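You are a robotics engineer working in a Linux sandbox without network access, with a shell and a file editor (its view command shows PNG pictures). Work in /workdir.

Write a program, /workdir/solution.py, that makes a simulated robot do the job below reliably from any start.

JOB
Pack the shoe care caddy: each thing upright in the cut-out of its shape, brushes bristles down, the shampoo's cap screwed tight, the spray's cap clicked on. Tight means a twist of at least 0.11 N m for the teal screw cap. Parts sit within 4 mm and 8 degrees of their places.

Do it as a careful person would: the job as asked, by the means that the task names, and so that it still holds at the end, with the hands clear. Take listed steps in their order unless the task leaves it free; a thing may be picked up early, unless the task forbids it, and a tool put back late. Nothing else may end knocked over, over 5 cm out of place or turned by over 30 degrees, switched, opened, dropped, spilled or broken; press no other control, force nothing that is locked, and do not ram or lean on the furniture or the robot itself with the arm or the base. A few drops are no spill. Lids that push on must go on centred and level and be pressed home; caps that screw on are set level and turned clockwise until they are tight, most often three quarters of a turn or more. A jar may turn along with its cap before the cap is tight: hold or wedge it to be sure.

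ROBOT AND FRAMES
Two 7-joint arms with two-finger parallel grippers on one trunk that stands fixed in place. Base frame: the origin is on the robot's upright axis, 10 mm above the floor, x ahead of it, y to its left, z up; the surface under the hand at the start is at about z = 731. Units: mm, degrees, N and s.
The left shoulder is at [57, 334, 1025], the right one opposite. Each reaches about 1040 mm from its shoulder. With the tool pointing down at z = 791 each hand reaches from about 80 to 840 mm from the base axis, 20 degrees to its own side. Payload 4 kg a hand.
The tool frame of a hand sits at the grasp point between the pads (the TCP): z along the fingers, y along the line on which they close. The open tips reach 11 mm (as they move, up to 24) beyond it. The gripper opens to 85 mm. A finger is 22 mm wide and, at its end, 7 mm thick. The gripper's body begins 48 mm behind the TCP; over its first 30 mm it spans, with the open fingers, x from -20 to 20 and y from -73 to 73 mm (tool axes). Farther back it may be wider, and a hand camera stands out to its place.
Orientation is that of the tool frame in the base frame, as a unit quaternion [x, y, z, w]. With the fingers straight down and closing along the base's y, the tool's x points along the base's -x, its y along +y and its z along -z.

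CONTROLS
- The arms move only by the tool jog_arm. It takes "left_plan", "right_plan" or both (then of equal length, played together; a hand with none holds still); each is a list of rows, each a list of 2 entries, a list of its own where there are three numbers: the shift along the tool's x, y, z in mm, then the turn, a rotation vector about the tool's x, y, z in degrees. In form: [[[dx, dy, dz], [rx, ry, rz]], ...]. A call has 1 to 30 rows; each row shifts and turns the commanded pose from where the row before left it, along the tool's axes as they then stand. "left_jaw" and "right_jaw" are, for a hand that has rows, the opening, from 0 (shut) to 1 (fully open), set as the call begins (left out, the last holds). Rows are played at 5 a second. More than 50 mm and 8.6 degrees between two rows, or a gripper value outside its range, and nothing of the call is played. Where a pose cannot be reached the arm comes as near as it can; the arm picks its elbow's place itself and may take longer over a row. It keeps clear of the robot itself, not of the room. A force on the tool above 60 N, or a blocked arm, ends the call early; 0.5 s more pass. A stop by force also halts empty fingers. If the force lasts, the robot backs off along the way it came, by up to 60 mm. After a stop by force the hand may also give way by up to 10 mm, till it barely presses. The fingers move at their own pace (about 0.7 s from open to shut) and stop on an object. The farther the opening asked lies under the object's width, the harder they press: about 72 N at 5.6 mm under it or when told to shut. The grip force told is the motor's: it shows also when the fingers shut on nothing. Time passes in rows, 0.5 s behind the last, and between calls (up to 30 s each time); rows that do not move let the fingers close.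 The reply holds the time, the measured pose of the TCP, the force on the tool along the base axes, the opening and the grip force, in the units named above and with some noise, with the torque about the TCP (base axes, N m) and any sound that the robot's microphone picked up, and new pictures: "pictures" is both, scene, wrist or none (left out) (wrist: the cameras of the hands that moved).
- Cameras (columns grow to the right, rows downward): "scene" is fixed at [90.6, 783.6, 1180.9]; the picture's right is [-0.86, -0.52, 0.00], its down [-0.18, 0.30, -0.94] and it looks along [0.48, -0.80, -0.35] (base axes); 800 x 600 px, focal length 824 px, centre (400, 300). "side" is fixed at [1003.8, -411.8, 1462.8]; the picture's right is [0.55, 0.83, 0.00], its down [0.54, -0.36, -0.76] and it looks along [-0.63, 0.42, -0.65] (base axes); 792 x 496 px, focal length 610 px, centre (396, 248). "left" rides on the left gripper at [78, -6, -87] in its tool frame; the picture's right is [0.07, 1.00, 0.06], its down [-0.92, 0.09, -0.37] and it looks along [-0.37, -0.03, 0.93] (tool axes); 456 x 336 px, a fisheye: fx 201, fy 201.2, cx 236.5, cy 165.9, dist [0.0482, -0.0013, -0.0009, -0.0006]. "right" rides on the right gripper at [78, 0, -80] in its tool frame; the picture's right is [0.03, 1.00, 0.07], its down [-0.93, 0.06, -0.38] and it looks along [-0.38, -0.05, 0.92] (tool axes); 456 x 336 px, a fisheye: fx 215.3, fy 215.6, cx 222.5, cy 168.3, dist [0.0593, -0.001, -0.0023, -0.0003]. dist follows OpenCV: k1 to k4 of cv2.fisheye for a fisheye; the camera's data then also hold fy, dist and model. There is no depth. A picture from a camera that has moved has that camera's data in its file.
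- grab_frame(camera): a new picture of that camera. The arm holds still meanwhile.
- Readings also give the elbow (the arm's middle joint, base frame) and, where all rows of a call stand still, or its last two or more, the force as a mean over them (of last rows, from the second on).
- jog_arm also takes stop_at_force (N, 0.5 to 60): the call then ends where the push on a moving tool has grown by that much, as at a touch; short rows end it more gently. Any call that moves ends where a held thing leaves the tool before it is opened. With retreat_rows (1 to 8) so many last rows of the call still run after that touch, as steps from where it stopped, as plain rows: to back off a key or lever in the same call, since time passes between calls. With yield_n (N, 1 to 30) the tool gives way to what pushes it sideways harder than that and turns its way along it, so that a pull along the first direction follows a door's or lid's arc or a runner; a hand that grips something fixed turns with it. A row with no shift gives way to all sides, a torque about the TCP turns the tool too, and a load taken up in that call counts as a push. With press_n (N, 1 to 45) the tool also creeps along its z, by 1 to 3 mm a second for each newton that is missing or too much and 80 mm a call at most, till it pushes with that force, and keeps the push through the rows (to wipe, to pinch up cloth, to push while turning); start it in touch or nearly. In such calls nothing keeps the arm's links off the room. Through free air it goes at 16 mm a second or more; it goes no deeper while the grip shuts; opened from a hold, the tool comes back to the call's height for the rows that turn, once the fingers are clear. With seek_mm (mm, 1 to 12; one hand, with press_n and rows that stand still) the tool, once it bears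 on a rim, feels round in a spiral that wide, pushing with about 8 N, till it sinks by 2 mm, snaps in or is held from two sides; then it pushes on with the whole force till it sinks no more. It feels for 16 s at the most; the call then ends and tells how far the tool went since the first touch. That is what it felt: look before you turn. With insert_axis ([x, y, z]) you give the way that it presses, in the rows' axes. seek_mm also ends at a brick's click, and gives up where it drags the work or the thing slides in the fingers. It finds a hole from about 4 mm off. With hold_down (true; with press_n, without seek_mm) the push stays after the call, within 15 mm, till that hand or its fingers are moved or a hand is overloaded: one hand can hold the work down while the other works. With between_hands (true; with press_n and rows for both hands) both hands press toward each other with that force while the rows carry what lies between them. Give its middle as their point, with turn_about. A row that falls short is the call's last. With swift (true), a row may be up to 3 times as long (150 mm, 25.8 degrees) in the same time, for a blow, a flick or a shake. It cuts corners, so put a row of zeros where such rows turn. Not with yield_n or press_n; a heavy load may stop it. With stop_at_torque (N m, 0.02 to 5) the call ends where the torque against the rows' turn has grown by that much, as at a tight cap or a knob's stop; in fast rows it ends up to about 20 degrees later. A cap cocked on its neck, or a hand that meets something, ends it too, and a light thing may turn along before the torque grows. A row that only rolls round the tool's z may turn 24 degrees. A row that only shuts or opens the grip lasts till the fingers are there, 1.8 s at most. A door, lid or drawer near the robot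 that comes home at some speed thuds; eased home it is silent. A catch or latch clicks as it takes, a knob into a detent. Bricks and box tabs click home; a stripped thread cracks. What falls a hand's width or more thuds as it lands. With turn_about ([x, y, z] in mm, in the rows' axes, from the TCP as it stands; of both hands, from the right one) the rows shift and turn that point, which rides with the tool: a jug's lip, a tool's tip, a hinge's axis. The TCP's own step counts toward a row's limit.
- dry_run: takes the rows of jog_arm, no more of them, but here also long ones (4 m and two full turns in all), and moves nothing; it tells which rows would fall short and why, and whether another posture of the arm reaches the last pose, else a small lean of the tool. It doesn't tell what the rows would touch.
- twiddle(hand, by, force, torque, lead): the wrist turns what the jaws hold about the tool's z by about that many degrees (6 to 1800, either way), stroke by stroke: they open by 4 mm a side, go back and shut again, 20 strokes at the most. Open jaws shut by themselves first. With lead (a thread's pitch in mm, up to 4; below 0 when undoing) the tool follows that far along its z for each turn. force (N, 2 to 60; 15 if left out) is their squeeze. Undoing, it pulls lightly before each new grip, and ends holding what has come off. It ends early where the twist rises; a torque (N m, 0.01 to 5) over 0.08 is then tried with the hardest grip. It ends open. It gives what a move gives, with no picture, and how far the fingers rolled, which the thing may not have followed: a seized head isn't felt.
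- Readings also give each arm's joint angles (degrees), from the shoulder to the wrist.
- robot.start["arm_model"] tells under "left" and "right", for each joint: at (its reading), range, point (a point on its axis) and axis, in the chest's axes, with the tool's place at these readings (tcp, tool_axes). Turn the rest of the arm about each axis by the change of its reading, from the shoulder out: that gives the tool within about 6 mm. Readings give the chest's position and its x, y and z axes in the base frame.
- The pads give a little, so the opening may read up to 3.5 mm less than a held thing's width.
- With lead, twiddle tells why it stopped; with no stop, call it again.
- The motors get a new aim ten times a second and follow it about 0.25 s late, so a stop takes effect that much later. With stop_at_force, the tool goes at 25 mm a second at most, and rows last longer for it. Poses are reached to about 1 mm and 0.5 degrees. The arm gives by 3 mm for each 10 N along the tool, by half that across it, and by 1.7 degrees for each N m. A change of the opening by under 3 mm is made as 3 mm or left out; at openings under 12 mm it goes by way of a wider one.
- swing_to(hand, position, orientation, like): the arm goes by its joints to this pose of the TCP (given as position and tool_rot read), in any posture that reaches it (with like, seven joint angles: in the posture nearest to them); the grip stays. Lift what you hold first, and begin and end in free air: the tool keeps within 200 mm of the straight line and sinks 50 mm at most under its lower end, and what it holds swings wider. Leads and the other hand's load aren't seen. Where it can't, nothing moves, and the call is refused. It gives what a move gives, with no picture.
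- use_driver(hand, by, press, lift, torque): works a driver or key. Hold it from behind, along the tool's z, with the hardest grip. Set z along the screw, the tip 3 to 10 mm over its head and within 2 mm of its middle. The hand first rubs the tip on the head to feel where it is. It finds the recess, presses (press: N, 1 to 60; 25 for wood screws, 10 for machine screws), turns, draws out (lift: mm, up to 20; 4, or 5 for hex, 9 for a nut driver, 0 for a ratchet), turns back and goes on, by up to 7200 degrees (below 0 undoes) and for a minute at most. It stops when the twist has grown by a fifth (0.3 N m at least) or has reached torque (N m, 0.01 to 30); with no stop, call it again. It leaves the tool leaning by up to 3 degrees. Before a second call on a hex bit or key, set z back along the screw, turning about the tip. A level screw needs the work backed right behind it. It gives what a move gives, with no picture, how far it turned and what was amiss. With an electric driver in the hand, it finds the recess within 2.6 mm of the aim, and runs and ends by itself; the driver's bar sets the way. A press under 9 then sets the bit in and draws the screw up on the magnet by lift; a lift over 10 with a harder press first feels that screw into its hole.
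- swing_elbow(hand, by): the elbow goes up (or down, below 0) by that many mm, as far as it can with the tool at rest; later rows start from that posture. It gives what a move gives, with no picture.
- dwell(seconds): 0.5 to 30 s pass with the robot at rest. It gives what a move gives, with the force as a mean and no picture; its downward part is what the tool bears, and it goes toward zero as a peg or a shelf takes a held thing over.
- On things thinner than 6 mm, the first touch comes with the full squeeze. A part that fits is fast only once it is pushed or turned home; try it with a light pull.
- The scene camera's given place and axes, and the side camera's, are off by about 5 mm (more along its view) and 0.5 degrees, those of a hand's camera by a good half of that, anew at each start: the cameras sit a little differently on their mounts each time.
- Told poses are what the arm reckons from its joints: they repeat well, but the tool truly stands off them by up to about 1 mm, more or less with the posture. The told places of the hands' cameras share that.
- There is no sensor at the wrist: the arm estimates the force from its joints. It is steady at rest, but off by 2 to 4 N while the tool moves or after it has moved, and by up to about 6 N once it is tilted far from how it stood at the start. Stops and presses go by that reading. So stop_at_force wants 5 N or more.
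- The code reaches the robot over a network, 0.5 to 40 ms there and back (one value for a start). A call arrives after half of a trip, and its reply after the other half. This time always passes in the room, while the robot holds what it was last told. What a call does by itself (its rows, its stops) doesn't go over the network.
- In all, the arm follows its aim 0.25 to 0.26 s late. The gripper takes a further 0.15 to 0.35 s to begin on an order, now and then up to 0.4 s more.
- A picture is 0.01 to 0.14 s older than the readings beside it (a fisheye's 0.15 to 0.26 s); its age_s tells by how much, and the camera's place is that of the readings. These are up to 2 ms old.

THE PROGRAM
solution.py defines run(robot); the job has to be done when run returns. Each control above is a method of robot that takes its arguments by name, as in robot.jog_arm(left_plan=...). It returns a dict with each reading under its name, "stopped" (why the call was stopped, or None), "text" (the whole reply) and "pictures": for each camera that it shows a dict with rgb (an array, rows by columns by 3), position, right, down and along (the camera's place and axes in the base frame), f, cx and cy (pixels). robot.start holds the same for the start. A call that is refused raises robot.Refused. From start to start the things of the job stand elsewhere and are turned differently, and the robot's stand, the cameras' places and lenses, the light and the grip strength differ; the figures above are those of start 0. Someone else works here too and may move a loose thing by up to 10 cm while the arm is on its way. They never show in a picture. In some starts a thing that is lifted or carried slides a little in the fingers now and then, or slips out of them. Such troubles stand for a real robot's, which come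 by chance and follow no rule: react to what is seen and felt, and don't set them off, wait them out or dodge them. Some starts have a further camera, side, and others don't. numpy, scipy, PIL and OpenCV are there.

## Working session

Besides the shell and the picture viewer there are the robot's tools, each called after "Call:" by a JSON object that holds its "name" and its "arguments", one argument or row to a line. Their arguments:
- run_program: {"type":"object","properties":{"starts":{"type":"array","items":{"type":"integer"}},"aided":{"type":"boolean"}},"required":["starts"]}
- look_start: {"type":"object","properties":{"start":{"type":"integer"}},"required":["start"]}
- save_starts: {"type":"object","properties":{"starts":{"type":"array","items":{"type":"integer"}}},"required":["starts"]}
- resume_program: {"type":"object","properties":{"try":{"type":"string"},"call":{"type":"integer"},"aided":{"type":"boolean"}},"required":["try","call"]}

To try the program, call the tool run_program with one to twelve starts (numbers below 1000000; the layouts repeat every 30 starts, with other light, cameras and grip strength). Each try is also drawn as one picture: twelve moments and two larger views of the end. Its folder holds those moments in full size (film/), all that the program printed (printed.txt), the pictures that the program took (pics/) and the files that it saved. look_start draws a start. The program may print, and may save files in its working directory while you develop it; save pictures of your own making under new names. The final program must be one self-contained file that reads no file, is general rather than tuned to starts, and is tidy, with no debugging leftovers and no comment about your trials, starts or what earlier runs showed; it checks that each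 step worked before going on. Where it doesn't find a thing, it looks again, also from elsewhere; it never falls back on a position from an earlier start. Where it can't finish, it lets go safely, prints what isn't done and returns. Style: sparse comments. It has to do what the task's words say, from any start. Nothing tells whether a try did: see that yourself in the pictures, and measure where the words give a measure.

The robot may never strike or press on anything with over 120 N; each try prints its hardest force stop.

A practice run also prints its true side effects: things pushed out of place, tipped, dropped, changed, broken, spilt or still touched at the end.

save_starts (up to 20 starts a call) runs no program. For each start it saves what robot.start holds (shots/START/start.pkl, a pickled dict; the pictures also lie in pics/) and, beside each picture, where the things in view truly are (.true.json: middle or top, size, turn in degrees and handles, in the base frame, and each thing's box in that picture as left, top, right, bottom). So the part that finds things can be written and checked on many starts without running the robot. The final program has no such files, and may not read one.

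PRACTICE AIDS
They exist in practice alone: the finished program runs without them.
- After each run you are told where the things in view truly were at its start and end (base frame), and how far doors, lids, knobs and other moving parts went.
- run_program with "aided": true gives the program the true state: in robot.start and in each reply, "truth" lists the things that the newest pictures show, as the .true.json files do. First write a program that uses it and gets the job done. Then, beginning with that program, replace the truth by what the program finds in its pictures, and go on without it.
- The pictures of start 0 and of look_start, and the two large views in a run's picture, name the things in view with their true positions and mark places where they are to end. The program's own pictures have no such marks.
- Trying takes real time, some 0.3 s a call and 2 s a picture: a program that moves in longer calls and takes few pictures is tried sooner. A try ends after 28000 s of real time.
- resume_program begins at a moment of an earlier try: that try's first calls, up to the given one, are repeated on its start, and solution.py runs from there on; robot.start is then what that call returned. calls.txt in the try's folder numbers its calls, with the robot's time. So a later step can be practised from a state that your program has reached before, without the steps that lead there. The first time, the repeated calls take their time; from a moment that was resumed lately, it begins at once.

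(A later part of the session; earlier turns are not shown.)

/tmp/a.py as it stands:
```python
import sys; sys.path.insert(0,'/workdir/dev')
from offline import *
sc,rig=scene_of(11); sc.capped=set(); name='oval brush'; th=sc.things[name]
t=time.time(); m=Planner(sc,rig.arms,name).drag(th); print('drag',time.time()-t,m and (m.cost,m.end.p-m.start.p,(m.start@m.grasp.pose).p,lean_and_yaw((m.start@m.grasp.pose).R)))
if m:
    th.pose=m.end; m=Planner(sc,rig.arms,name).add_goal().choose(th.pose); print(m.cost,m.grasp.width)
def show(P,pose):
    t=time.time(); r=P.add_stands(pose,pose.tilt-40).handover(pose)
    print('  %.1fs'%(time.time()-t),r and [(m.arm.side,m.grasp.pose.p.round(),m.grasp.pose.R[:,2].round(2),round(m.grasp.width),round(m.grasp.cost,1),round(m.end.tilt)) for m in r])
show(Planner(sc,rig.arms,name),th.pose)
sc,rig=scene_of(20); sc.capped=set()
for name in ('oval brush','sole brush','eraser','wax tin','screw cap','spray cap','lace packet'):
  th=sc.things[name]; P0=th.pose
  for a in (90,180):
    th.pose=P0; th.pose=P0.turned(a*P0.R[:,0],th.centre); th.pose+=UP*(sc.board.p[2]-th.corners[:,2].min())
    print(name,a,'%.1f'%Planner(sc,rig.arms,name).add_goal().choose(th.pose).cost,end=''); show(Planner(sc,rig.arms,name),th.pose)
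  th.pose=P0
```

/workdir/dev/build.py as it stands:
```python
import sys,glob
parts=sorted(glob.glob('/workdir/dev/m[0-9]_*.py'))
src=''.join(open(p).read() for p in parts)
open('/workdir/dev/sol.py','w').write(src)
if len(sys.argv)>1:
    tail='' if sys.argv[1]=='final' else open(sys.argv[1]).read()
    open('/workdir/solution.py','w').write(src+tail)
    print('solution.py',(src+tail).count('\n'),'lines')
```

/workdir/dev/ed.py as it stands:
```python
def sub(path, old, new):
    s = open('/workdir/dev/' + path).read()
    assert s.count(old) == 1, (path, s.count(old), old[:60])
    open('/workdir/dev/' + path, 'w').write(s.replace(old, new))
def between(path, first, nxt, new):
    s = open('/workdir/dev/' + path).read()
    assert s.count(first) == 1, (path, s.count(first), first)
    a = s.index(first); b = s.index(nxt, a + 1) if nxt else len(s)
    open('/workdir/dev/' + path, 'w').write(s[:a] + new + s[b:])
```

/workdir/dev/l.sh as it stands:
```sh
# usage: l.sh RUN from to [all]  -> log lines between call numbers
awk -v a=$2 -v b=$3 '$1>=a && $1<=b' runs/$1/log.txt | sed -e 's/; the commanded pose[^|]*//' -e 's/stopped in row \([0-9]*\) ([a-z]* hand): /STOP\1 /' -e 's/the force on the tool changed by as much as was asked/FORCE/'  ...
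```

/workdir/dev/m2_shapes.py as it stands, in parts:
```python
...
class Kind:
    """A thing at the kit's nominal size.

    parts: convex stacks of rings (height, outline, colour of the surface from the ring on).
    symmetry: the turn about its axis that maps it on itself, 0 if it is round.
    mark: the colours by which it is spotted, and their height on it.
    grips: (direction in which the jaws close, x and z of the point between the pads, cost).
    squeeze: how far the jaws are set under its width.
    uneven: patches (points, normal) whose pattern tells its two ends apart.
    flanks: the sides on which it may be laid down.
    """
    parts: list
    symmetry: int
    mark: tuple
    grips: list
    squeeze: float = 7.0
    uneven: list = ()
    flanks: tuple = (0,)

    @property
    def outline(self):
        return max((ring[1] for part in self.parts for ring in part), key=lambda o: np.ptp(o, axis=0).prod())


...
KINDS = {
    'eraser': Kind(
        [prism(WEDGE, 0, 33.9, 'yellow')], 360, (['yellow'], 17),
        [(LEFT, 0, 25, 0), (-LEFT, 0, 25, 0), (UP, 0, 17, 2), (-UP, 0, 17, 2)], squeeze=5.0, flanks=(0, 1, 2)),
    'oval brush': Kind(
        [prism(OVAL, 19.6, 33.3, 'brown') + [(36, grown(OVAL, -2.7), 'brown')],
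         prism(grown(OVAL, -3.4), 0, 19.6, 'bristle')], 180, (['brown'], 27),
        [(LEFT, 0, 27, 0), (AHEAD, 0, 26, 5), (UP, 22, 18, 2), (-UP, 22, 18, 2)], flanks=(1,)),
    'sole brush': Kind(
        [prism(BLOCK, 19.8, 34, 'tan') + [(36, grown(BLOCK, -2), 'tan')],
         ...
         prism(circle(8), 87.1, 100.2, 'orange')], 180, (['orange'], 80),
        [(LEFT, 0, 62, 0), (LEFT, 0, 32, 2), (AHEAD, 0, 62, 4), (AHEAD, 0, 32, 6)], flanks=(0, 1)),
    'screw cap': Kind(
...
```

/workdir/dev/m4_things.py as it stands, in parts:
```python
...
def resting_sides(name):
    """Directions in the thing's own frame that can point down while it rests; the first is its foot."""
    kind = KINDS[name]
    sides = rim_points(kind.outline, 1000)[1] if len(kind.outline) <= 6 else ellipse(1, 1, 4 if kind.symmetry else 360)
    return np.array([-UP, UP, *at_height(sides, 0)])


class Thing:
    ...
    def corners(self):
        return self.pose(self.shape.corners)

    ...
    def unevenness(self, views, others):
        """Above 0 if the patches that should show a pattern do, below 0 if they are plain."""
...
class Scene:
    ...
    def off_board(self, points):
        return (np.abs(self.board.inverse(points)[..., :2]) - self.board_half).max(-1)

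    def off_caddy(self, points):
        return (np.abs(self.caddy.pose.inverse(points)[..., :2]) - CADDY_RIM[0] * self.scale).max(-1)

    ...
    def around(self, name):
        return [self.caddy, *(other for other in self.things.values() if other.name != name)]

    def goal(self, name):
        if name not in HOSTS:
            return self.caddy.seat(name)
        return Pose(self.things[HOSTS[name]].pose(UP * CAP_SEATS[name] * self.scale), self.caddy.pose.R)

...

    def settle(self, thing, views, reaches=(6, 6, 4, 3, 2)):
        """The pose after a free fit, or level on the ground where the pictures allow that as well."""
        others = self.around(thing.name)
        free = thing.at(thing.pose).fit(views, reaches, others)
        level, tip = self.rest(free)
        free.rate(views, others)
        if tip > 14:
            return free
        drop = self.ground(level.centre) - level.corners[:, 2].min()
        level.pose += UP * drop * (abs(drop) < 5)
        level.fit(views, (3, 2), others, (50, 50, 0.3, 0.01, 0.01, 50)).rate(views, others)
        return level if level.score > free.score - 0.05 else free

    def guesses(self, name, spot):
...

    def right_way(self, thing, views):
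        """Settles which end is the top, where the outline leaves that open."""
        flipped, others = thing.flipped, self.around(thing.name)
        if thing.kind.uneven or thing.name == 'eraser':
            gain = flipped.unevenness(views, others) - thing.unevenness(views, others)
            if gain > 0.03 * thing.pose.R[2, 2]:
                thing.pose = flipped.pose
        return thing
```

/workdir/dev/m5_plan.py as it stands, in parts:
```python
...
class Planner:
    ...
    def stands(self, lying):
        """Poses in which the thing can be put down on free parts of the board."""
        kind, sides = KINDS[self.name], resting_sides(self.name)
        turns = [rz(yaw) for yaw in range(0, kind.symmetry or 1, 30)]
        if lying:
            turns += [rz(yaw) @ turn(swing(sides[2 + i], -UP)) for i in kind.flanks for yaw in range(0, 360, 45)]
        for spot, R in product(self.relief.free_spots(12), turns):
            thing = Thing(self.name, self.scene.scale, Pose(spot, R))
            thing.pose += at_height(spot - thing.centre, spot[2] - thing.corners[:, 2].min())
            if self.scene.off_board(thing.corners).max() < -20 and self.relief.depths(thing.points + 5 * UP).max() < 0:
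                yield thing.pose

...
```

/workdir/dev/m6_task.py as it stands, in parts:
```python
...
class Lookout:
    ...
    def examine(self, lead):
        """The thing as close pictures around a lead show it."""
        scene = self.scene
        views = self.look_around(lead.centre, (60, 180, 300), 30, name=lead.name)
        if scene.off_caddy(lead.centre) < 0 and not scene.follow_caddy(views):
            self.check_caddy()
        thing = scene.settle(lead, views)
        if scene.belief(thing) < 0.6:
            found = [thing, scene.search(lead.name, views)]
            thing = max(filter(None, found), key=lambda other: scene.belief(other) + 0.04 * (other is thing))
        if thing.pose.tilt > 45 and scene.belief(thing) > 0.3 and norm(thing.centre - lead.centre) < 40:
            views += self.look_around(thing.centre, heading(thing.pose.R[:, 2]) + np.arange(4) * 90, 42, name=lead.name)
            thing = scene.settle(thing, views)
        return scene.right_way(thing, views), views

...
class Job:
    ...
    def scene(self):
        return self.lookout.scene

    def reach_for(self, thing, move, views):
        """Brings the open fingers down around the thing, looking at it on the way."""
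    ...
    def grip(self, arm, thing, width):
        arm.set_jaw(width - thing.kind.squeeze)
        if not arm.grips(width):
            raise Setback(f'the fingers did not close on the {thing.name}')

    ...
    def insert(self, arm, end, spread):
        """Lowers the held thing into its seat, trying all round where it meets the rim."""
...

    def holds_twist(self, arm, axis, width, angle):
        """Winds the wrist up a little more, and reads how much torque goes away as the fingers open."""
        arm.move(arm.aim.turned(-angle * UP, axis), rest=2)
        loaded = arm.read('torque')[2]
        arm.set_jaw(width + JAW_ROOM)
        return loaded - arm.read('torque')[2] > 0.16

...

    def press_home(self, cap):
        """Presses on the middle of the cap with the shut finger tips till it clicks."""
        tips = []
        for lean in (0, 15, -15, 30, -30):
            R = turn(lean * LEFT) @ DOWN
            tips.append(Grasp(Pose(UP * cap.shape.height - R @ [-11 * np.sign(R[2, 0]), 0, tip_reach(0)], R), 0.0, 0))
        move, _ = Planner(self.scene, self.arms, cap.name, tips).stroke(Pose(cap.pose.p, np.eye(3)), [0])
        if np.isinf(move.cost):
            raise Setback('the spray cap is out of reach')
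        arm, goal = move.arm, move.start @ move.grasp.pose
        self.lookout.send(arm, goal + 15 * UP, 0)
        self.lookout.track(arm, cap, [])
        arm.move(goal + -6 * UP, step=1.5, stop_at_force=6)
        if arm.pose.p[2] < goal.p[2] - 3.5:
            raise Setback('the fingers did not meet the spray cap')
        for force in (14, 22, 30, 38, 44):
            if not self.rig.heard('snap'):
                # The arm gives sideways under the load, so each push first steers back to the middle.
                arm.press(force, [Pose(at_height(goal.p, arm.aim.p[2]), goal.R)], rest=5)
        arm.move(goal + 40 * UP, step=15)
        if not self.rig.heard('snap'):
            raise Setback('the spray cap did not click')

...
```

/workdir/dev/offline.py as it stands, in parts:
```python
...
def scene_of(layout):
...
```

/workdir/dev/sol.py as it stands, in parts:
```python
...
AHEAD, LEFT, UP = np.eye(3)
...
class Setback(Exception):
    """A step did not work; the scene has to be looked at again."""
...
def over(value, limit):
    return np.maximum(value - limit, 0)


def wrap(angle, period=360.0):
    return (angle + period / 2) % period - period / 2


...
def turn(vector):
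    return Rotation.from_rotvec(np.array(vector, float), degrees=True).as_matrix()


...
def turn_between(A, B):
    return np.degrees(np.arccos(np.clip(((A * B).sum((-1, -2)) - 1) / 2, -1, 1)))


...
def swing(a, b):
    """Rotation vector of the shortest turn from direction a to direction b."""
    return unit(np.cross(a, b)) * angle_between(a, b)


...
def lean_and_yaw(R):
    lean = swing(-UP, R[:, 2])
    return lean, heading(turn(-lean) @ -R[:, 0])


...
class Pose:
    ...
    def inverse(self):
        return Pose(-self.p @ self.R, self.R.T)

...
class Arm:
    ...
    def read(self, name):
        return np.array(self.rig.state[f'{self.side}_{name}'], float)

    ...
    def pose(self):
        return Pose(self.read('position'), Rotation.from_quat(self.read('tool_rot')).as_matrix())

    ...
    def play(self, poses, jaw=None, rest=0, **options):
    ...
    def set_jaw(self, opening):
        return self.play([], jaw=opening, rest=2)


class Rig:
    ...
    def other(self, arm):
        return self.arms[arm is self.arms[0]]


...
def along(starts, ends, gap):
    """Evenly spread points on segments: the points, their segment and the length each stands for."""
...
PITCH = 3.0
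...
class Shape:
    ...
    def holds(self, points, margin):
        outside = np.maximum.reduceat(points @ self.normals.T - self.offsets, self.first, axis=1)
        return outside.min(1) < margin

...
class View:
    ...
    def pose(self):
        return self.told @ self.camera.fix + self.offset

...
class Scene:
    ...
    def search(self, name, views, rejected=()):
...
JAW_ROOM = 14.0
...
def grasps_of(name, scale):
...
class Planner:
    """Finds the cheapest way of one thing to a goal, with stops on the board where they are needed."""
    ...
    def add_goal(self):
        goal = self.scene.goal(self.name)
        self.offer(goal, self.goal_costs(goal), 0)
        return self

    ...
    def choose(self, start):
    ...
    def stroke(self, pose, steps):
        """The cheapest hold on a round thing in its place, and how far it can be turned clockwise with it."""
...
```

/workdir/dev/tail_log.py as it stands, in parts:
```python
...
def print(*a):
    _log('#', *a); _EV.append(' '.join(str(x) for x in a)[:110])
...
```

```bash
cd /workdir && sh dev/l.sh 020_start26 60 273 | cut -c1-200 | grep -v "jog_a\|refit"
```

```text
 61 158.0 < track eraser at [356.9 104.5 776.8] tilt 17 sc 0.75 | err [-0.1 -0.5 -1.2] tilt 18 yaw 0.3
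 63 159.0 < track eraser at [356.7 104.4 776.8] tilt 18 sc 0.75 | err [-0.3 -0.6 -1.2] tilt 18 yaw 0.0
 65 161.1 < track eraser at [356.1 104.4 777.2] tilt 18 sc 0.75 | err [-0.9 -0.6 -0.8] tilt 18 yaw -0.5
 69 168.5 ! SETBACK the eraser slipped out of the fingers
 71 170.3 > advance === eraser
 89 219.3 < examine eraser at [597.8 -3.7 807.4] tilt 90 sc 0.88 | err [-0.2 0.3 -0.6] tilt 90 yaw 0.0 belief 0.84 goal miss [-19.4 -21. 27. ]
 89 219.3 > reach_for left cost 25.1 w 35.8 grasp [-17. -17. 18.] lean 45/24 end [463. 179. 786.]
 92 233.7 < track eraser at [597.9 -3.7 807.4] tilt 90 sc 0.88 | err [-0.1 0.3 -0.6] tilt 90 yaw 0.0
 94 234.7 < track eraser at [597.9 -3.6 807.4] tilt 90 sc 0.88 | err [-0.1 0.4 -0.6] tilt 90 yaw 0.0
 96 236.6 < track eraser at [598. -3.5 807.3] tilt 90 sc 0.88 | err [-0. 0.5 -0.7] tilt 90 yaw 0.0
 101 242.9 < follow True [1.06 0. 2.08] [0. 0. 0.] err [-0.1 1.3 0.5] tilt 90 yaw 0.0
 103 244.3 < follow False [1.06 0. 2.08] [0. 0. 0.] err [-0.1 1. 0.8] tilt 90 yaw 0.0
 106 247.7 < lower eraser gap 1.0 off [ 0.42 -0.71]
 108 250.7 > advance === eraser
 125 293.2 < examine eraser at [480.1 183.5 786.1] tilt 90 sc 0.69 | err [0.1 0.5 0.1] tilt 90 yaw 0.0 belief 0.65 
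 125 293.2 > reach_for left cost 20.8 w 35.8 grasp [15. -4. 18.] lean 6/6 end [473. 169. 786.]
 128 304.6 < track eraser at [480.2 183.5 786.8] tilt 90 sc 0.69 | err [0.2 0.5 0.8] tilt 90 yaw 0.0
 130 305.5 < track eraser at [480.2 183.5 786.9] tilt 90 sc 0.69 | err [0.2 0.5 0.9] tilt 90 yaw 0.0
 132 308.1 < track eraser at [480.3 183.5 787. ] tilt 90 sc 0.69 | err [0.3 0.5 1. ] tilt 90 yaw 0.0
 138 317.7 < follow False [0. 0. 0.] [0. 0. 0.] err [0.6 0.4 0.6] tilt 90 yaw 0.0
 141 320.9 < lower eraser gap 1.2 off [ 0.18 -0.4 ]
 143 324.1 > advance === eraser
 159 362.6 < examine eraser at [479.5 185.2 786.4] tilt 90 sc 0.83 | err [0.5 1.2 0.4] tilt 90 yaw 0.0 belief 0.79 
 159 362.6 > reach_for left cost 21.2 w 35.8 grasp [-15. -4. 18.] lean 6/6 end [463. 179. 786.]
 161 369.0 < track eraser at [479.6 185.1 787.3] tilt 90 sc 0.83 | err [0.6 1.1 1.3] tilt 90 yaw 0.0
 163 370.0 < track eraser at [479.6 185.1 787.3] tilt 90 sc 0.83 | err [0.6 1.1 1.3] tilt 90 yaw 0.0
 165 372.6 < track eraser at [479.6 185.1 787.3] tilt 90 sc 0.83 | err [0.6 1.1 1.3] tilt 90 yaw 0.0
 170 380.3 < follow False [0. 0. 0.] [0. 0. 0.] err [-0.4 0.5 1.3] tilt 90 yaw 0.0
 173 383.5 < lower eraser gap 1.6 off [-0.01 -0.14]
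 175 386.9 > advance === eraser
 191 426.3 < examine eraser at [479.6 185.4 786.1] tilt 90 sc 0.68 | err [0.6 0.4 0.1] tilt 90 yaw 0.0 belief 0.64 
 191 426.3 > reach_for left cost 20.8 w 35.8 grasp [15. -4. 18.] lean 6/6 end [473. 169. 786.]
 194 438.4 < track eraser at [479.6 185.4 786.6] tilt 90 sc 0.68 | err [0.6 0.4 0.6] tilt 90 yaw 0.0
 196 439.3 < track eraser at [479.7 185.3 786.8] tilt 90 sc 0.68 | err [0.7 0.3 0.8] tilt 90 yaw 0.0
 198 441.9 < track eraser at [479.7 185.3 787. ] tilt 90 sc 0.68 | err [0.7 0.3 1. ] tilt 90 yaw 0.0
 204 451.3 < follow False [0. 0. 0.] [0. 0. 0.] err [0.2 0.2 0.5] tilt 90 yaw 0.0
 207 454.5 < lower eraser gap 1.5 off [ 0.39 -0.08]
 209 457.7 > advance === eraser
 225 496.2 < examine eraser at [478.9 185.8 786.5] tilt 90 sc 0.82 | err [-0.1 0.8 0.5] tilt 90 yaw 0.0 belief 0.78 
 225 496.2 > reach_for left cost 21.2 w 35.8 grasp [-15. -4. 18.] lean 6/6 end [463. 179. 786.]
 227 502.8 < track eraser at [478.9 185.9 787.3] tilt 90 sc 0.82 | err [-0.1 0.9 1.3] tilt 90 yaw 0.0
 229 503.8 < track eraser at [479. 185.8 787.4] tilt 90 sc 0.82 | err [-0. 0.8 1.4] tilt 90 yaw 0.0
 231 506.4 < track eraser at [478.9 185.8 787.4] tilt 90 sc 0.82 | err [-0.1 0.8 1.4] tilt 90 yaw 0.0
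 236 513.9 < follow False [0. 0. 0.] [0. 0. 0.] err [0.5 1.3 1.2] tilt 90 yaw 0.0
 239 516.9 < lower eraser gap 1.7 off [0.28 0.07]
 241 520.2 > advance === eraser
 257 559.6 < examine eraser at [479.7 185.4 786.1] tilt 90 sc 0.67 | err [-0.3 0.4 0.1] tilt 90 yaw 0.0 belief 0.63 
 257 559.6 > reach_for left cost 14.2 w 24.5 grasp [-20. 0. 47.] lean 49/45 end [479. 185. 768.]
 259 569.6 < track eraser at [479.8 185.4 786.7] tilt 90 sc 0.67 | err [-0.2 0.4 0.7] tilt 90 yaw 0.0
 261 570.6 < track eraser at [479.8 185.5 786.7] tilt 90 sc 0.67 | err [-0.2 0.5 0.7] tilt 90 yaw 0.0
 263 573.3 < track eraser at [479.7 185.5 786.8] tilt 90 sc 0.67 | err [-0.3 0.5 0.8] tilt 90 yaw 0.0
 268 580.4 < follow False [0. 0. 0.] [0. 0. 0.] err [0.3 1.6 0.3] tilt 0 yaw -0.8
 271 583.7 < lower eraser gap 0.2 off [-0.17 -0.05]
 273 587.0 > advance === oval brush
```

```bash
cd /workdir && cat > /tmp/tz.py <<'EOF'
import glob,re,numpy as np
allv=[]
for f in sorted(glob.glob('runs/0[12][0679]_*/log.txt')):
    L=open(f).read().split('\n'); on=False; v=[]; stops=0; turned=0
    idx=[i for i,l in enumerate(L) if 'stop_at_torque' in l]
    if not idx: continue
    for l in L[idx[0]-2:idx[-1]]:
        m=re.search(r' T \[([^\]]*)\] w ([\d.]+) ([\d.]+)',l)
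        if m and (float(m.group(3))<2 or 'jaw' in l): v.append(float(m.group(1).split()[2]))
    v=np.array(v); allv+=list(v-v.mean())
    print(f[5:17],len(v),'mean %.2f sd %.2f min %.2f max %.2f'%(v.mean(),v.std(),v.min(),v.max()))
a=np.array(allv); print(a.std(),np.percentile(a,[1,5,95,99]))
EOF
python /tmp/tz.py; grep -n "gap 1[0-9]" runs/020_start9/log.txt | head -3
```

```text
016_start1/l 14 mean -0.04 sd 0.05 min -0.12 max 0.03
016_start19/ 14 mean -0.02 sd 0.07 min -0.16 max 0.09
016_start6/l 14 mean -0.16 sd 0.09 min -0.31 max 0.00
017_start12/ 20 mean 0.04 sd 0.07 min -0.04 max 0.15
017_start16/ 32 mean -0.08 sd 0.06 min -0.19 max 0.04
017_start17/ 23 mean -0.11 sd 0.08 min -0.30 max 0.05
017_start2/l 17 mean 0.01 sd 0.09 min -0.15 max 0.14
017_start3/l 25 mean -0.06 sd 0.08 min -0.16 max 0.14
017_start4/l 17 mean 0.01 sd 0.04 min -0.06 max 0.07
017_start5/l 14 mean 0.13 sd 0.09 min -0.05 max 0.25
019_start10/ 17 mean -0.06 sd 0.07 min -0.18 max 0.08
019_start3/l 28 mean -0.04 sd 0.06 min -0.17 max 0.10
020_start13/ 17 mean 0.14 sd 0.10 min 0.00 max 0.33
020_start14/ 23 mean 0.02 sd 0.08 min -0.11 max 0.17
020_start15/ 14 mean 0.06 sd 0.07 min -0.04 max 0.21
020_start18/ 20 mean -0.04 sd 0.08 min -0.15 max 0.09
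020_start20/ 14 mean -0.03 sd 0.04 min -0.09 max 0.05
020_start21/ 14 mean -0.05 sd 0.05 min -0.13 max 0.06
020_start22/ 20 mean -0.03 sd 0.05 min -0.13 max 0.08
020_start23/ 28 mean 0.09 sd 0.07 min -0.11 max 0.20
020_start24/ 17 mean -0.11 sd 0.12 min -0.38 max 0.01
020_start26/ 23 mean 0.05 sd 0.10 min -0.18 max 0.27
020_start7/l 17 mean -0.11 sd 0.06 min -0.19 max 0.03
020_start9/l 17 mean -0.03 sd 0.08 min -0.17 max 0.08
0.07458571858565619 [-0.18527391 -0.12148739  0.11668382  0.16588174]
165: 127  266.2 < lower sole brush gap 12.1 off [0.49 0.15]
170: 131  270.6 < lower sole brush gap 11.8 off [ 0.43 -0.28]
175: 135  275.2 < lower sole brush gap 12.0 off [0.46 1.13]
```

```bash
cd /workdir && sh dev/l.sh 020_start9 105 168 all | cut -c1-190 | awk 'NR<=32 || /lower|follow|refit|insert/'
```

```text
 105 232.1 < refit 0.90 n 3 [ 647.94 -209.39 806.6 ] yaw 82.14
 105 232.1 < examine oval brush at [ 636.7 -290.8 811.6] tilt 0 sc 0.84 | err [0.7 1.2 0.6] tilt 0 yaw -0.1 belief 0.84 goal miss [0.8 0.1 0.6]
 105 232.1 > advance === sole brush
 106 236.1 . jog_a r 17 {right_jaw: 1.0} [ 388.4 -523.5 966.8] yaw -150.1 [ 0. 30.] F [1.7 0. 2.4] T [-0.1 -0.31 -0.05] w 85.1 0.1 
 108 242.7 . jog_a r 30 {right_jaw: 1.0} [ 436.8 -556.7 970.2] yaw 19.5 [ 0. -10.] F [2.1 0. 0.9] T [-0.2 0.47 -0.04] w 85.1 0.1 
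 109 244.2 . jog_a r 5 {right_jaw: 1.0} [ 441.4 -560.3 953.5] yaw 0.3 [ 0. -15.] F [ 1.1 -0.3 -0.6] T [-0.12 0.19 0.08] w 85.1 0.1 
 111 245.9 . swing r 0 {by: 26.65} [ 441.8 -560.4 953.6] yaw 0.3 [ 0. -15.] F [ 2.1 0.1 -0.9] T [-0.09 0.32 0.02] w 85.1 0.0 
 112 249.8 . jog_a r 17 {right_jaw: 1.0} [ 418.8 -511.5 950.4] yaw 89.5 [-0. 0.] F [ 0.9 -0.9 0.5] T [0.21 0.02 0.01] w 85.1 0.1 
 113 249.8 < examine sole brush at [ 421.2 -565.4 797.2] tilt 8 sc 0.79 | err [ 0.2 -0.4 -0.8] tilt 0 yaw 0.3 belief 0.79 
 113 249.8 > reach_for right cost 3.5 w 32.9 grasp [ 0. 0. 46.] lean 8/0 end [ 696. -281. 792.]
 114 253.5 . jog_a r 15 {right_jaw: 0.55} [ 420. -562.1 891.8] yaw 13.1 [-8. -3.] F [0.5 0.2 1.1] T [-0.1 0.09 0.14] w 47.1 0.2 
 115 253.5 < track sole brush at [ 421.3 -565.5 797. ] tilt 9 sc 0.79 | err [ 0.3 -0.5 -1. ] tilt 0 yaw 0.4
 116 254.4 . jog_a r 2 {} [ 419.7 -561.8 852. ] yaw 13.1 [-8. -3.] F [ 1.6 -0.8 0.1] T [0.01 0.16 0.09] w 47.1 0.0 
 117 254.4 < track sole brush at [ 421.4 -565.6 796.9] tilt 9 sc 0.79 | err [ 0.4 -0.6 -1.1] tilt 0 yaw 0.4
 118 256.4 . jog_a r 7 {stop_at_force: 7} [ 420.4 -561.5 823.6] yaw 13.3 [-9. -3.] F [2.6 0.3 0.5] T [-0.14 0.26 0.05] w 47.1 0.1 
 119 256.4 < track sole brush at [ 421.6 -565.6 797.1] tilt 9 sc 0.79 | err [ 0.6 -0.6 -0.9] tilt 0 yaw 0.4
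 120 257.1 . jog_a r 1 {stop_at_force: 7} [ 420.2 -561.2 823.1] yaw 13.7 [-9. -3.] F [ 1.4 -1.7 0.4] T [0.15 0.18 0.1 ] w 47.1 0.0 
 121 258.6 . jog_a r 2 {right_jaw: 0.3} [ 420.2 -561.1 823.3] yaw 13.7 [-9. -3.] F [ 1.5 -1.8 0.8] T [0.18 0.18 0.03] w 35.7 55.4 
 123 262.4 . jog_a r 16 {} [ 695.5 -278.9 865.5] yaw 82.1 [0. 0.] F [ 0.6 -0.7 -0.8] T [ 0. 0.04 -0.02] w 35.7 55.7 
 124 262.4 < follow False [0. 0. 0.] [0. 0. 0.] err [ 1.4 1. -1.1] tilt 8 yaw 0.1
 124 262.4 < refit 0.83 n 1 [ 646.51 -209.85 806.72] yaw 82.07
 125 263.3 . jog_a r 1 {stop_at_force: 6} [ 693.9 -281.1 861.4] yaw 82.1 [ 0. -0.] F [ 0.6 -2. 0.6] T [0.27 0.02 0. ] w 35.7 55.5 
 126 264.0 . jog_a r 1 {stop_at_force: 6} [ 694.9 -280.5 857.8] yaw 82.1 [-0. 0.] F [ 0.8 -2.3 -1. ] T [ 0.22 0.03 -0.05] w 35.7 55.1 
 127 266.2 ! jog_a r 19 {stop_at_force: 6} [ 695.2 -281.1 849.9] yaw 82.1 [0. 0.] F [ 0.3 -1.8 2.5] T [ 0.29 -0.11 -0.04] w 35.7 55.0 STOP8 FORCE
 127 266.2 < lower sole brush gap 12.1 off [0.49 0.15]
 128 266.9 . jog_a r 1 {} [ 694.3 -280.9 858.1] yaw 82.3 [ 0. -0.] F [ 0.7 -0.4 -1.3] T [-0.03 0.12 0.01] w 35.7 55.4 
 129 267.6 . jog_a r 1 {stop_at_force: 6} [ 694.7 -279.9 861.3] yaw 82.3 [ 0. -0.] F [ 0.1 -1.1 -1.2] T [ 0.14 -0.05 -0.08] w 35.7 54.8 
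 130 268.3 . jog_a r 1 {stop_at_force: 6} [ 695.2 -279.6 857.2] yaw 81.6 [-0. 0.] F [0. 0. 0.] T [-0.1 -0.09 0.1 ] w 35.7 55.6 
 131 270.6 ! jog_a r 19 {stop_at_force: 6} [ 695.2 -280.6 849.6] yaw 81.8 [ 0. -0.] F [ 0.3 -0.4 2. ] T [ 0.22 -0.2 0.06] w 35.7 54.9 STOP9 FORCE
 131 270.6 < lower sole brush gap 11.8 off [ 0.43 -0.28]
 132 271.3 . jog_a r 1 {} [ 694.9 -280. 857.9] yaw 82.3 [-0. 0.] F [ 0.5 -1.6 -0.9] T [ 0.24 -0.08 -0.07] w 35.7 55.1 
 133 272.0 . jog_a r 1 {stop_at_force: 6} [ 694.2 -281.9 861.4] yaw 82.3 [-0. 0.] F [ 1.3 -1.7 -0.9] T [ 0.23 0.05 -0.08] w 35.7 54.7 
 135 275.2 < lower sole brush gap 12.0 off [0.46 1.13]
 139 279.6 < lower sole brush gap 11.5 off [0.71 0.48]
 143 284.6 < lower sole brush gap 12.3 off [-0.35 0.32]
 147 289.3 < lower sole brush gap 11.3 off [1.49 1.15]
 148 290.0 < insert False gap 11.3
 150 291.3 < follow False [0. 0. 0.] [0. 0. 0.] err [ 0.6 1. -1. ] tilt 7 yaw 0.1
 150 291.3 < refit 0.85 n 1 [ 646.94 -209.83 807.64] yaw 82.08
 153 295.6 < lower sole brush gap 10.5 off [ 1.08 -0.08]
 157 300.2 < lower sole brush gap 11.0 off [0.44 1.13]
 161 306.5 < lower sole brush gap -0.8 off [ 0.17 -0.63]
 161 306.5 < insert True gap -0.8
```

```bash
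cd /workdir && for r in 020_start7 020_start23 020_start24 019_start10; do n=$(grep "lower.*gap 1[0-9]" runs/$r/log.txt | head -1 | awk '{print $1}'); echo == $r; sh dev/l.sh $r $((n-16)) $((n+14)) all | cut -c1-170 | awk '/examine|reach_for|lower|follow|refit|insert/ || /_jaw: 0.[0-9]*\}/' ; done
```

```text
== 020_start7
 219 425.1 < examine lace packet at [ 505.9 -110.5 716.8] tilt 0 sc 0.88 | err [-0.1 0.5 0.8] tilt 0 yaw -0.0 belief 0.88 
 219 425.1 > reach_for right cost 0.5 w 30.9 grasp [ 0. 0. 55.] lean 0/0 end [588. 111. 701.]
 220 427.9 . jog_a r 11 {right_jaw: 0.53} [ 505.7 -111. 812.5] yaw 160.9 [0. 0.] F [ 0.4 -0.1 -0.5] T [-0.04 -0.01 0.15] w 45.2 0.1 
 227 432.9 . jog_a r 2 {right_jaw: 0.34} [ 506. -110.5 746.4] yaw 160.5 [0. 0.] F [0.2 1.5 0.3] T [-0.47 0. -0.03] w 31.2 13.0 
 230 436.5 < follow False [0. 0. 0.] [0. 0. 0.] err [-0.1 -0.5 1.1] tilt 0 yaw -0.4
 230 436.5 < refit 1.00 n 1 [646.63 25.46 715.08] yaw 96.75
 233 440.2 < lower lace packet gap 11.4 off [0.37 0.11]
 237 444.4 < lower lace packet gap 12.8 off [0.11 0.39]
 241 450.2 < lower lace packet gap -0.1 off [ 0.15 -0.36]
 241 450.2 < insert True gap -0.1
 242 451.5 . jog_a r 2 {right_jaw: 0.53} [587.4 111.1 757.6] yaw 96.6 [0. 0.] F [-0.1 -0.2 -0.6] T [-0.09 -0.05 -0.08] w 45.6 0.1 
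== 020_start23
 59 145.1 < examine eraser at [ 550. -357.4 728. ] tilt 0 sc 0.86 | err [ 1. 0.6 -0. ] tilt 0 yaw 0.2 belief 0.86 
 59 145.1 > reach_for right cost 0.6 w 22.5 grasp [ 0. 0. 41.] lean 0/0 end [673. -40. 723.]
 60 150.4 . jog_a r 23 {right_jaw: 0.43} [ 549.7 -357.2 814.7] yaw -139.5 [0. 0.] F [ 1.4 -0.6 1.3] T [0.17 0.26 0.01] w 36.9 0.1 
 67 155.8 . jog_a r 2 {right_jaw: 0.21} [ 550.4 -357.7 753.5] yaw -139.9 [-0. -0.] F [-0.5 0.5 1.1] T [-0.03 -0.15 0.05] w 22.8 22.1 
 70 159.4 < follow False [0. 0. 0.] [0. 0. 0.] err [0. 0.7 0.3] tilt 0 yaw 0.5
 70 159.4 < refit 1.00 n 1 [676.68 -26.92 736.63] yaw 91.70
 73 163.2 < lower eraser gap 12.8 off [0.57 0.1 ]
 77 167.2 < lower eraser gap 14.0 off [-0.16 -0.5 ]
 81 171.5 < lower eraser gap 12.6 off [0.01 0.47]
 85 177.5 < lower eraser gap 0.5 off [-0.19 0.47]
 85 177.5 < insert True gap 0.5
 86 178.8 . jog_a r 2 {right_jaw: 0.43} [672.1 -40.5 765.3] yaw -88.1 [0. 0.] F [-1. 1. 0.7] T [-0.16 -0.27 0.13] w 36.9 0.0 
== 020_start24
 149 321.5 < examine wax tin at [346.2 116.2 729.5] tilt 0 sc 0.81 | err [-0.8 0.2 0.5] tilt 0 yaw 0.0 belief 0.81 
 149 321.5 > reach_for right cost 0.7 w 51.5 grasp [ 0. 0. 38.] lean 0/0 end [520. -96. 727.]
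 151 330.4 . jog_a r 19 {right_jaw: 0.77} [346.2 116.3 810.4] yaw 179.7 [0. 0.] F [-3.3 -0.7 2.9] T [ 0.19 -0.36 -0.08] w 65.2 0.1 
 158 335.4 . jog_a r 2 {right_jaw: 0.52} [346.6 116.3 754.1] yaw 179.8 [-0. -0.] F [-1.7 0.5 4.2] T [-0.02 -0.3 0.05] w 51.6 44.5 
 161 338.3 < follow False [0. 0. 0.] [0. 0. 0.] err [-0.1 0.5 0.5] tilt 0 yaw 0.0
 161 338.3 < refit 0.99 n 1 [545.15 -3.63 740.49] yaw 97.26
 164 342.1 < lower wax tin gap 11.4 off [ 0.9 -0.18]
 168 346.5 < lower wax tin gap 11.9 off [ 0.86 -0.84]
 172 352.8 < lower wax tin gap -0.1 off [-0.13 0.59]
 172 352.8 < insert True gap -0.1
 173 354.2 . jog_a r 2 {right_jaw: 0.77} [520. -97.5 765.8] yaw 127.2 [0. 0.] F [-1.9 -1.3 1.7] T [ 0.22 -0.15 0. ] w 66.0 0.1 
== 019_start10
 186 371.6 < examine whitener stick at [359. 190. 757.1] tilt 0 sc 0.67 | err [-1. -0. 0.1] tilt 0 yaw -1.3 belief 0.67 
 186 371.6 > reach_for right cost 0.6 w 22.5 grasp [ 0. 0. 57.] lean 0/0 end [ 627. -119. 731.]
 188 381.7 . jog_a r 20 {right_jaw: 0.43} [358.5 190.2 866.3] yaw -179.5 [0. 0.] F [-0.4 0.9 0. ] T [-0.29 -0.05 -0.13] w 36.7 0.1 
 195 388.1 . jog_a r 2 {right_jaw: 0.18} [359. 189.7 776.2] yaw -179.1 [-0. 0.] F [-1.2 1.8 0.3] T [-0.37 -0.2 0.19] w 23.8 52.2 
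 198 391.5 < follow False [0. 0. 0.] [0. 0. 0.] err [-1.7 -1.5 -0.6] tilt 0 yaw 0.5
 198 391.5 < refit 0.99 n 1 [574.38 -79.43 744.23] yaw 91.54
 201 395.3 < lower whitener stick gap 12.0 off [-0.33 -0.39]
 205 401.2 < lower whitener stick gap 0.1 off [0.17 0.14]
 205 401.2 < insert True gap 0.1
 206 402.6 . jog_a r 2 {right_jaw: 0.44} [ 625.1 -118.2 787.7] yaw -178.5 [-0. 0.] F [-1.2 3.2 0.4] T [-0.45 -0.29 0.15] w 38.2 0.0 
 214 420.5 < refit 0.99 n 3 [575.54 -79.27 744.35] yaw 90.99
 214 420.5 < examine whitener stick at [ 627.1 -118. 768.5] tilt 0 sc 0.70 | err [ 0.1 -1. -0.5] tilt 0 yaw -1.3 belief 0.70 goal miss [ 0.7 -0.4 -0.3]
```

```bash
cd /workdir/dev && cat ed.py && python - <<'EOF'
from ed import *
sub('m4_things.py','''    def right_way(self, thing, views):
        """Settles which end is the top, where the outline leaves that open."""
        flipped, others = thing.flipped, self.around(thing.name)
        if thing.kind.uneven or thing.name == 'eraser':
            gain = flipped.unevenness(views, others) - thing.unevenness(views, others)
''','''    def right_way(self, thing, views, before):
        """Settles which end is the top, where the outline leaves that open."""
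        flipped, others = thing.flipped, self.around(thing.name)
        if thing.kind.uneven or thing.name == 'eraser':
            gain = flipped.unevenness(views, others) - thing.unevenness(views, others)
            gain += (turn_between(thing.pose.R, before.R) - turn_between(flipped.pose.R, before.R)) / 30000
''')
sub('m4_things.py','''        return level if level.score > free.score - 0.05 else free
''','''        return level if level.score > free.score - (0.05 if self.propped(free) else 0.2) else free
''')
sub('m4_things.py','''    def settle(self, thing''','''    def propped(self, thing):
        """Whether there is anything at hand that the thing could lean on."""
        brink, points = self.off_board(thing.corners), thing.points
        return (brink.min() < 8 and brink.max() > -8 or self.off_caddy(points).min() < 5
                or any(other.shape.holds(other.pose.inverse(points), 4).any() for other in self.around(thing.name)[1:]))

    def settle(self, thing''')
sub('m6_task.py','''        return scene.right_way(thing, views), views''','''        return scene.right_way(thing, views, scene.things.get(lead.name, lead).pose), views''')
between('m6_task.py','''    def holds_twist(self''','''    def press_home''','''    def turn_till_stiff(self, arm, poses, idle):
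        """Plays a stroke; true if the torque rose above its idle level, which is before the caddy turns along."""
        for first in range(0, len(poses), 15):
            spare = idle + 0.22 - arm.read('torque')[2]
            if arm.play(poses[first:first + 15], stop_at_torque=float(max(spare, 0.06)))['stopped']:
                return True
        return False

    def holds_twist(self, arm, axis, width, angle):
        """Winds the wrist up a little more, and reads how much torque goes away as the fingers open."""
        arm.move(arm.aim.turned(-angle * UP, axis), rest=2)
        loaded = arm.read('torque')[2]
        arm.set_jaw(width + JAW_ROOM)
        return loaded - arm.read('torque')[2] > 0.16

    def screw_tight(self, cap, views):
        """Turns the cap clockwise, stroke by stroke, till it holds a twist well above what is asked."""
        upright = [grasp for grasp in grasps_of(cap.name, cap.scale) if grasp.cost < 1]
        move, angle = Planner(self.scene, self.arms, cap.name, upright).stroke(Pose(cap.pose.p, np.eye(3)), range(2, 13))
        if np.isinf(move.cost):
            raise Setback('there is no room to turn the screw cap')
        arm, width, stops, total, idle = move.arm, move.grasp.width, 0, 0, []
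        self.reach_for(cap, move, views)
        start, axis = cap.pose @ move.grasp.pose, cap.centre
        travel = over(cap.pose.p[2], self.scene.goal(cap.name).p[2])

        def thread(turned):
            return start.turned(-turned * UP, axis) + -UP * min(PITCH * (total + turned) / 360, travel)

        while total < 1300 and stops < 10:
            self.grip(arm, cap, width)
            idle.append(arm.read('torque')[2])
            stiff = self.turn_till_stiff(arm, [thread(step) + -0.6 * UP for step in range(3, angle + 1, 3)], np.mean(idle))
            turned = 90 - wrap(lean_and_yaw(arm.aim.R)[1] - lean_and_yaw(start.R)[1] + 90)
            stops, total = stops * (turned < 10) + stiff, total + turned
            if not stiff:
                arm.set_jaw(width + JAW_ROOM)
            elif self.holds_twist(arm, axis, width, min(1 + 0.7 * stops, 5)):
                return
            idle.append(arm.read('torque')[2])
            arm.play([thread(0).turned(-step * UP, axis) for step in np.linspace(turned, 0, int(abs(turned) / 8) + 2)])
        raise Setback('the screw cap did not get tight')

''')
EOF
cd .. && python dev/build.py dev/tail_log.py && cat > /tmp/b.py <<'EOF'
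import sys; sys.path.insert(0,'/workdir/dev')
from offline import *
sc,rig=scene_of(20); sc.capped=set(); name='eraser'
th=sc.things[name]; P0=th.pose
print(resting_sides(name))
for g in grasps_of(name,sc.scale): print(g.pose.R[:,1].round(1),g.pose.R[:,2].round(2),round(g.width),round(g.cost,1)) if g.cost<0.3 or 2<=g.cost<2.3 else 0
for i,side in enumerate(resting_sides(name)):
  for spot in (P0.p, np.array([450,200,P0.p[2]])):
    R=turn(swing(side,-UP)) if side[2]<=0 else turn([180,0,0])
    th.pose=Pose(spot.copy(),R); th.pose+=UP*(sc.board.p[2]-th.corners[:,2].min())
    m=Planner(sc,rig.arms,name).add_goal().choose(th.pose)
    print(i,side.round(2),'%.1f'%m.cost, m.end and m.end.R[2].round(2), round(m.grasp.width))
EOF
export OMP_NUM_THREADS=1 OPENBLAS_NUM_THREADS=1; python /tmp/b.py | tail -70 | awk 'NR>58'
```

```text
def sub(path, old, new):
    s = open('/workdir/dev/' + path).read()
    assert s.count(old) == 1, (path, s.count(old), old[:60])
    open('/workdir/dev/' + path, 'w').write(s.replace(old, new))
def between(path, first, nxt, new):
    s = open('/workdir/dev/' + path).read()
    assert s.count(first) == 1, (path, s.count(first), first)
    a = s.index(first); b = s.index(nxt, a + 1) if nxt else len(s)
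    open('/workdir/dev/' + path, 'w').write(s[:a] + new + s[b:])
solution.py 2095 lines
0 [-0. -0. -1.] 0.3 [0. 0. 1.] 25
0 [-0. -0. -1.] 0.4 [0. 0. 1.] 25
1 [0. 0. 1.] inf None 25
1 [0. 0. 1.] 35.1 [-0.93 -0.35 -0.  ] 25
2 [0.93 0.35 0.  ] 24.2 [-0.93 -0.35 -0.  ] 36
2 [0.93 0.35 0.  ] 21.2 [-0.93 -0.35 -0.  ] 36
3 [0. 1. 0.] 34.7 [ 0. -1.  0.] 36
3 [0. 1. 0.] 28.5 [ 0.93 -0.35 -0.  ] 36
4 [-0.93  0.35  0.  ] 22.8 [ 0.93 -0.35 -0.  ] 36
4 [-0.93  0.35  0.  ] 22.1 [ 0.93 -0.35 -0.  ] 36
5 [ 0. -1.  0.] inf None 25
5 [ 0. -1.  0.] inf None 25
```

```bash
cd /workdir/dev && python - <<'EOF'
from ed import *
sub('m2_shapes.py','flanks: the sides on which it may be laid down.','flanks: the directions that may point down when it is laid on its side.')
sub('m2_shapes.py','flanks: tuple = (0,)','flanks: tuple = (AHEAD,)')
sub('m2_shapes.py','''(-UP, 0, 17, 2)], squeeze=5.0, flanks=(0, 1, 2)),''','''(-UP, 0, 17, 2)], squeeze=5.0,
        flanks=((1, 0.1, 0), (-1, 0.1, 0), LEFT)),''')
sub('m2_shapes.py','''        [(LEFT, 0, 27, 0), (AHEAD, 0, 26, 5), (UP, 22, 18, 2), (-UP, 22, 18, 2)], flanks=(1,)),''','''        [(LEFT, 0, 27, 0), (LEFT, 8, 27, 3), (LEFT, -8, 27, 3), (AHEAD, 0, 26, 5), (UP, 25, 18, 2), (-UP, 25, 18, 2)],
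        flanks=(LEFT,)),''')
sub('m2_shapes.py','''(UP, 22, 18, 2), (-UP, 22, 18, 2)], flanks=(1,)),''','''(UP, 22, 18, 2), (-UP, 22, 18, 2)],
        flanks=(LEFT,)),''')
sub('m2_shapes.py','flanks=(0, 1)),','flanks=(AHEAD, LEFT)),')
sub('m5_plan.py','''        kind, sides = KINDS[self.name], resting_sides(self.name)
''','''        kind = KINDS[self.name]
''')
sub('m5_plan.py','turn(swing(sides[2 + i], -UP)) for i in kind.flanks','turn(swing(flank, -UP)) for flank in kind.flanks')
EOF
cd .. && python dev/build.py dev/tail_log.py; export OMP_NUM_THREADS=1 OPENBLAS_NUM_THREADS=1; python /tmp/b.py | tail -12; python /tmp/a.py
```

```text
solution.py 2098 lines
0 [-0. -0. -1.] 0.3 [0. 0. 1.] 25
0 [-0. -0. -1.] 0.4 [0. 0. 1.] 25
1 [0. 0. 1.] inf None 25
1 [0. 0. 1.] 26.4 [-1.  -0.1 -0. ] 25
2 [0.93 0.35 0.  ] 18.0 [-1.  -0.1 -0. ] 36
2 [0.93 0.35 0.  ] 17.3 [-1.  -0.1 -0. ] 36
3 [0. 1. 0.] 31.0 [ 0. -1.  0.] 36
3 [0. 1. 0.] 24.2 [-1.  -0.1 -0. ] 36
4 [-0.93  0.35  0.  ] 18.7 [ 1.  -0.1 -0. ] 36
4 [-0.93  0.35  0.  ] 17.5 [ 1.  -0.1 -0. ] 36
5 [ 0. -1.  0.] 26.7 [ 1.  -0.1 -0. ] 36
5 [ 0. -1.  0.] 28.2 [-1.  -0.1 -0. ] 36
drag 1.9104890823364258 (np.float64(8.984696764398105), array([-51.96, -30.  ,   0.  ]), array([634.15, 360.22, 749.77]), (array([15., -0.,  0.]), np.float64(90.0)))
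25.854199233303 34.9
  1.0s None
oval brush 90 inf  1.4s None
oval brush 180 inf  1.6s [('left', array([-5.,  0., 10.]), array([0.26, 0.  , 0.97]), 34, np.float64(0.5), 135), ('right', array([32., 19., 19.]), array([-0.26, -0.97, -0.  ]), 39, np.float64(2.5), 90)]
sole brush 90 inf  0.4s [('right', array([ 28., -15.,  19.]), array([-0.26,  0.97, -0.  ]), 39, np.float64(2.0), 56), ('left', array([11.,  0., 41.]), array([-0.71,  0.  , -0.71]), 33, np.float64(0.0), 0)]
sole brush 180 inf  0.7s [('right', array([14.,  0.,  6.]), array([-0.5 ,  0.  ,  0.87]), 33, np.float64(1.5), 98), ('left', array([43.,  0., 50.]), array([-0.71,  0.  , -0.71]), 33, np.float64(3.5), 0)]
eraser 90 29.8  1.3s None
eraser 180 26.1  5.1s None
wax tin 90 9.9  1.0s [('left', array([-12.,   0.,  28.]), array([ 1.,  0., -0.]), 57, np.float64(0.0), 45), ('right', array([ 0.,  0., 40.]), array([ 0.,  0., -1.]), 57, np.float64(0.1), 0)]
wax tin 180 22.0  4.2s [('right', array([-9.,  0.,  6.]), array([0.71, 0.  , 0.71]), 56, np.float64(2.0), 90), ('left', array([-8.,  0., 36.]), array([ 0.71,  0.  , -0.71]), 57, np.float64(0.0), 0)]
screw cap 90 20.0  6.3s None
screw cap 180 28.3  16.1s None
spray cap 90 14.2  1.4s [('right', array([15.,  0., 19.]), array([-1.,  0., -0.]), 42, np.float64(0.0), 45), ('left', array([ 0.,  0., 34.]), array([ 0.,  0., -1.]), 42, np.float64(0.0), 0)]
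spray cap 180 25.0  5.1s [('right', array([-0.,  0.,  5.]), array([0., 0., 1.]), 42, np.float64(0.0), 135), ('left', array([15.,  0., 19.]), array([-1.,  0., -0.]), 42, np.float64(0.0), 90)]
lace packet 90 11.4  0.9s None
lace packet 180 20.5  2.2s [('right', array([ 4.,  0., 30.]), array([-0.26,  0.  ,  0.97]), 36, np.float64(0.0), 125), ('left', array([-19.,   0.,  50.]), array([ 0.97,  0.  , -0.26]), 36, np.float64(0.5), 90)]
```

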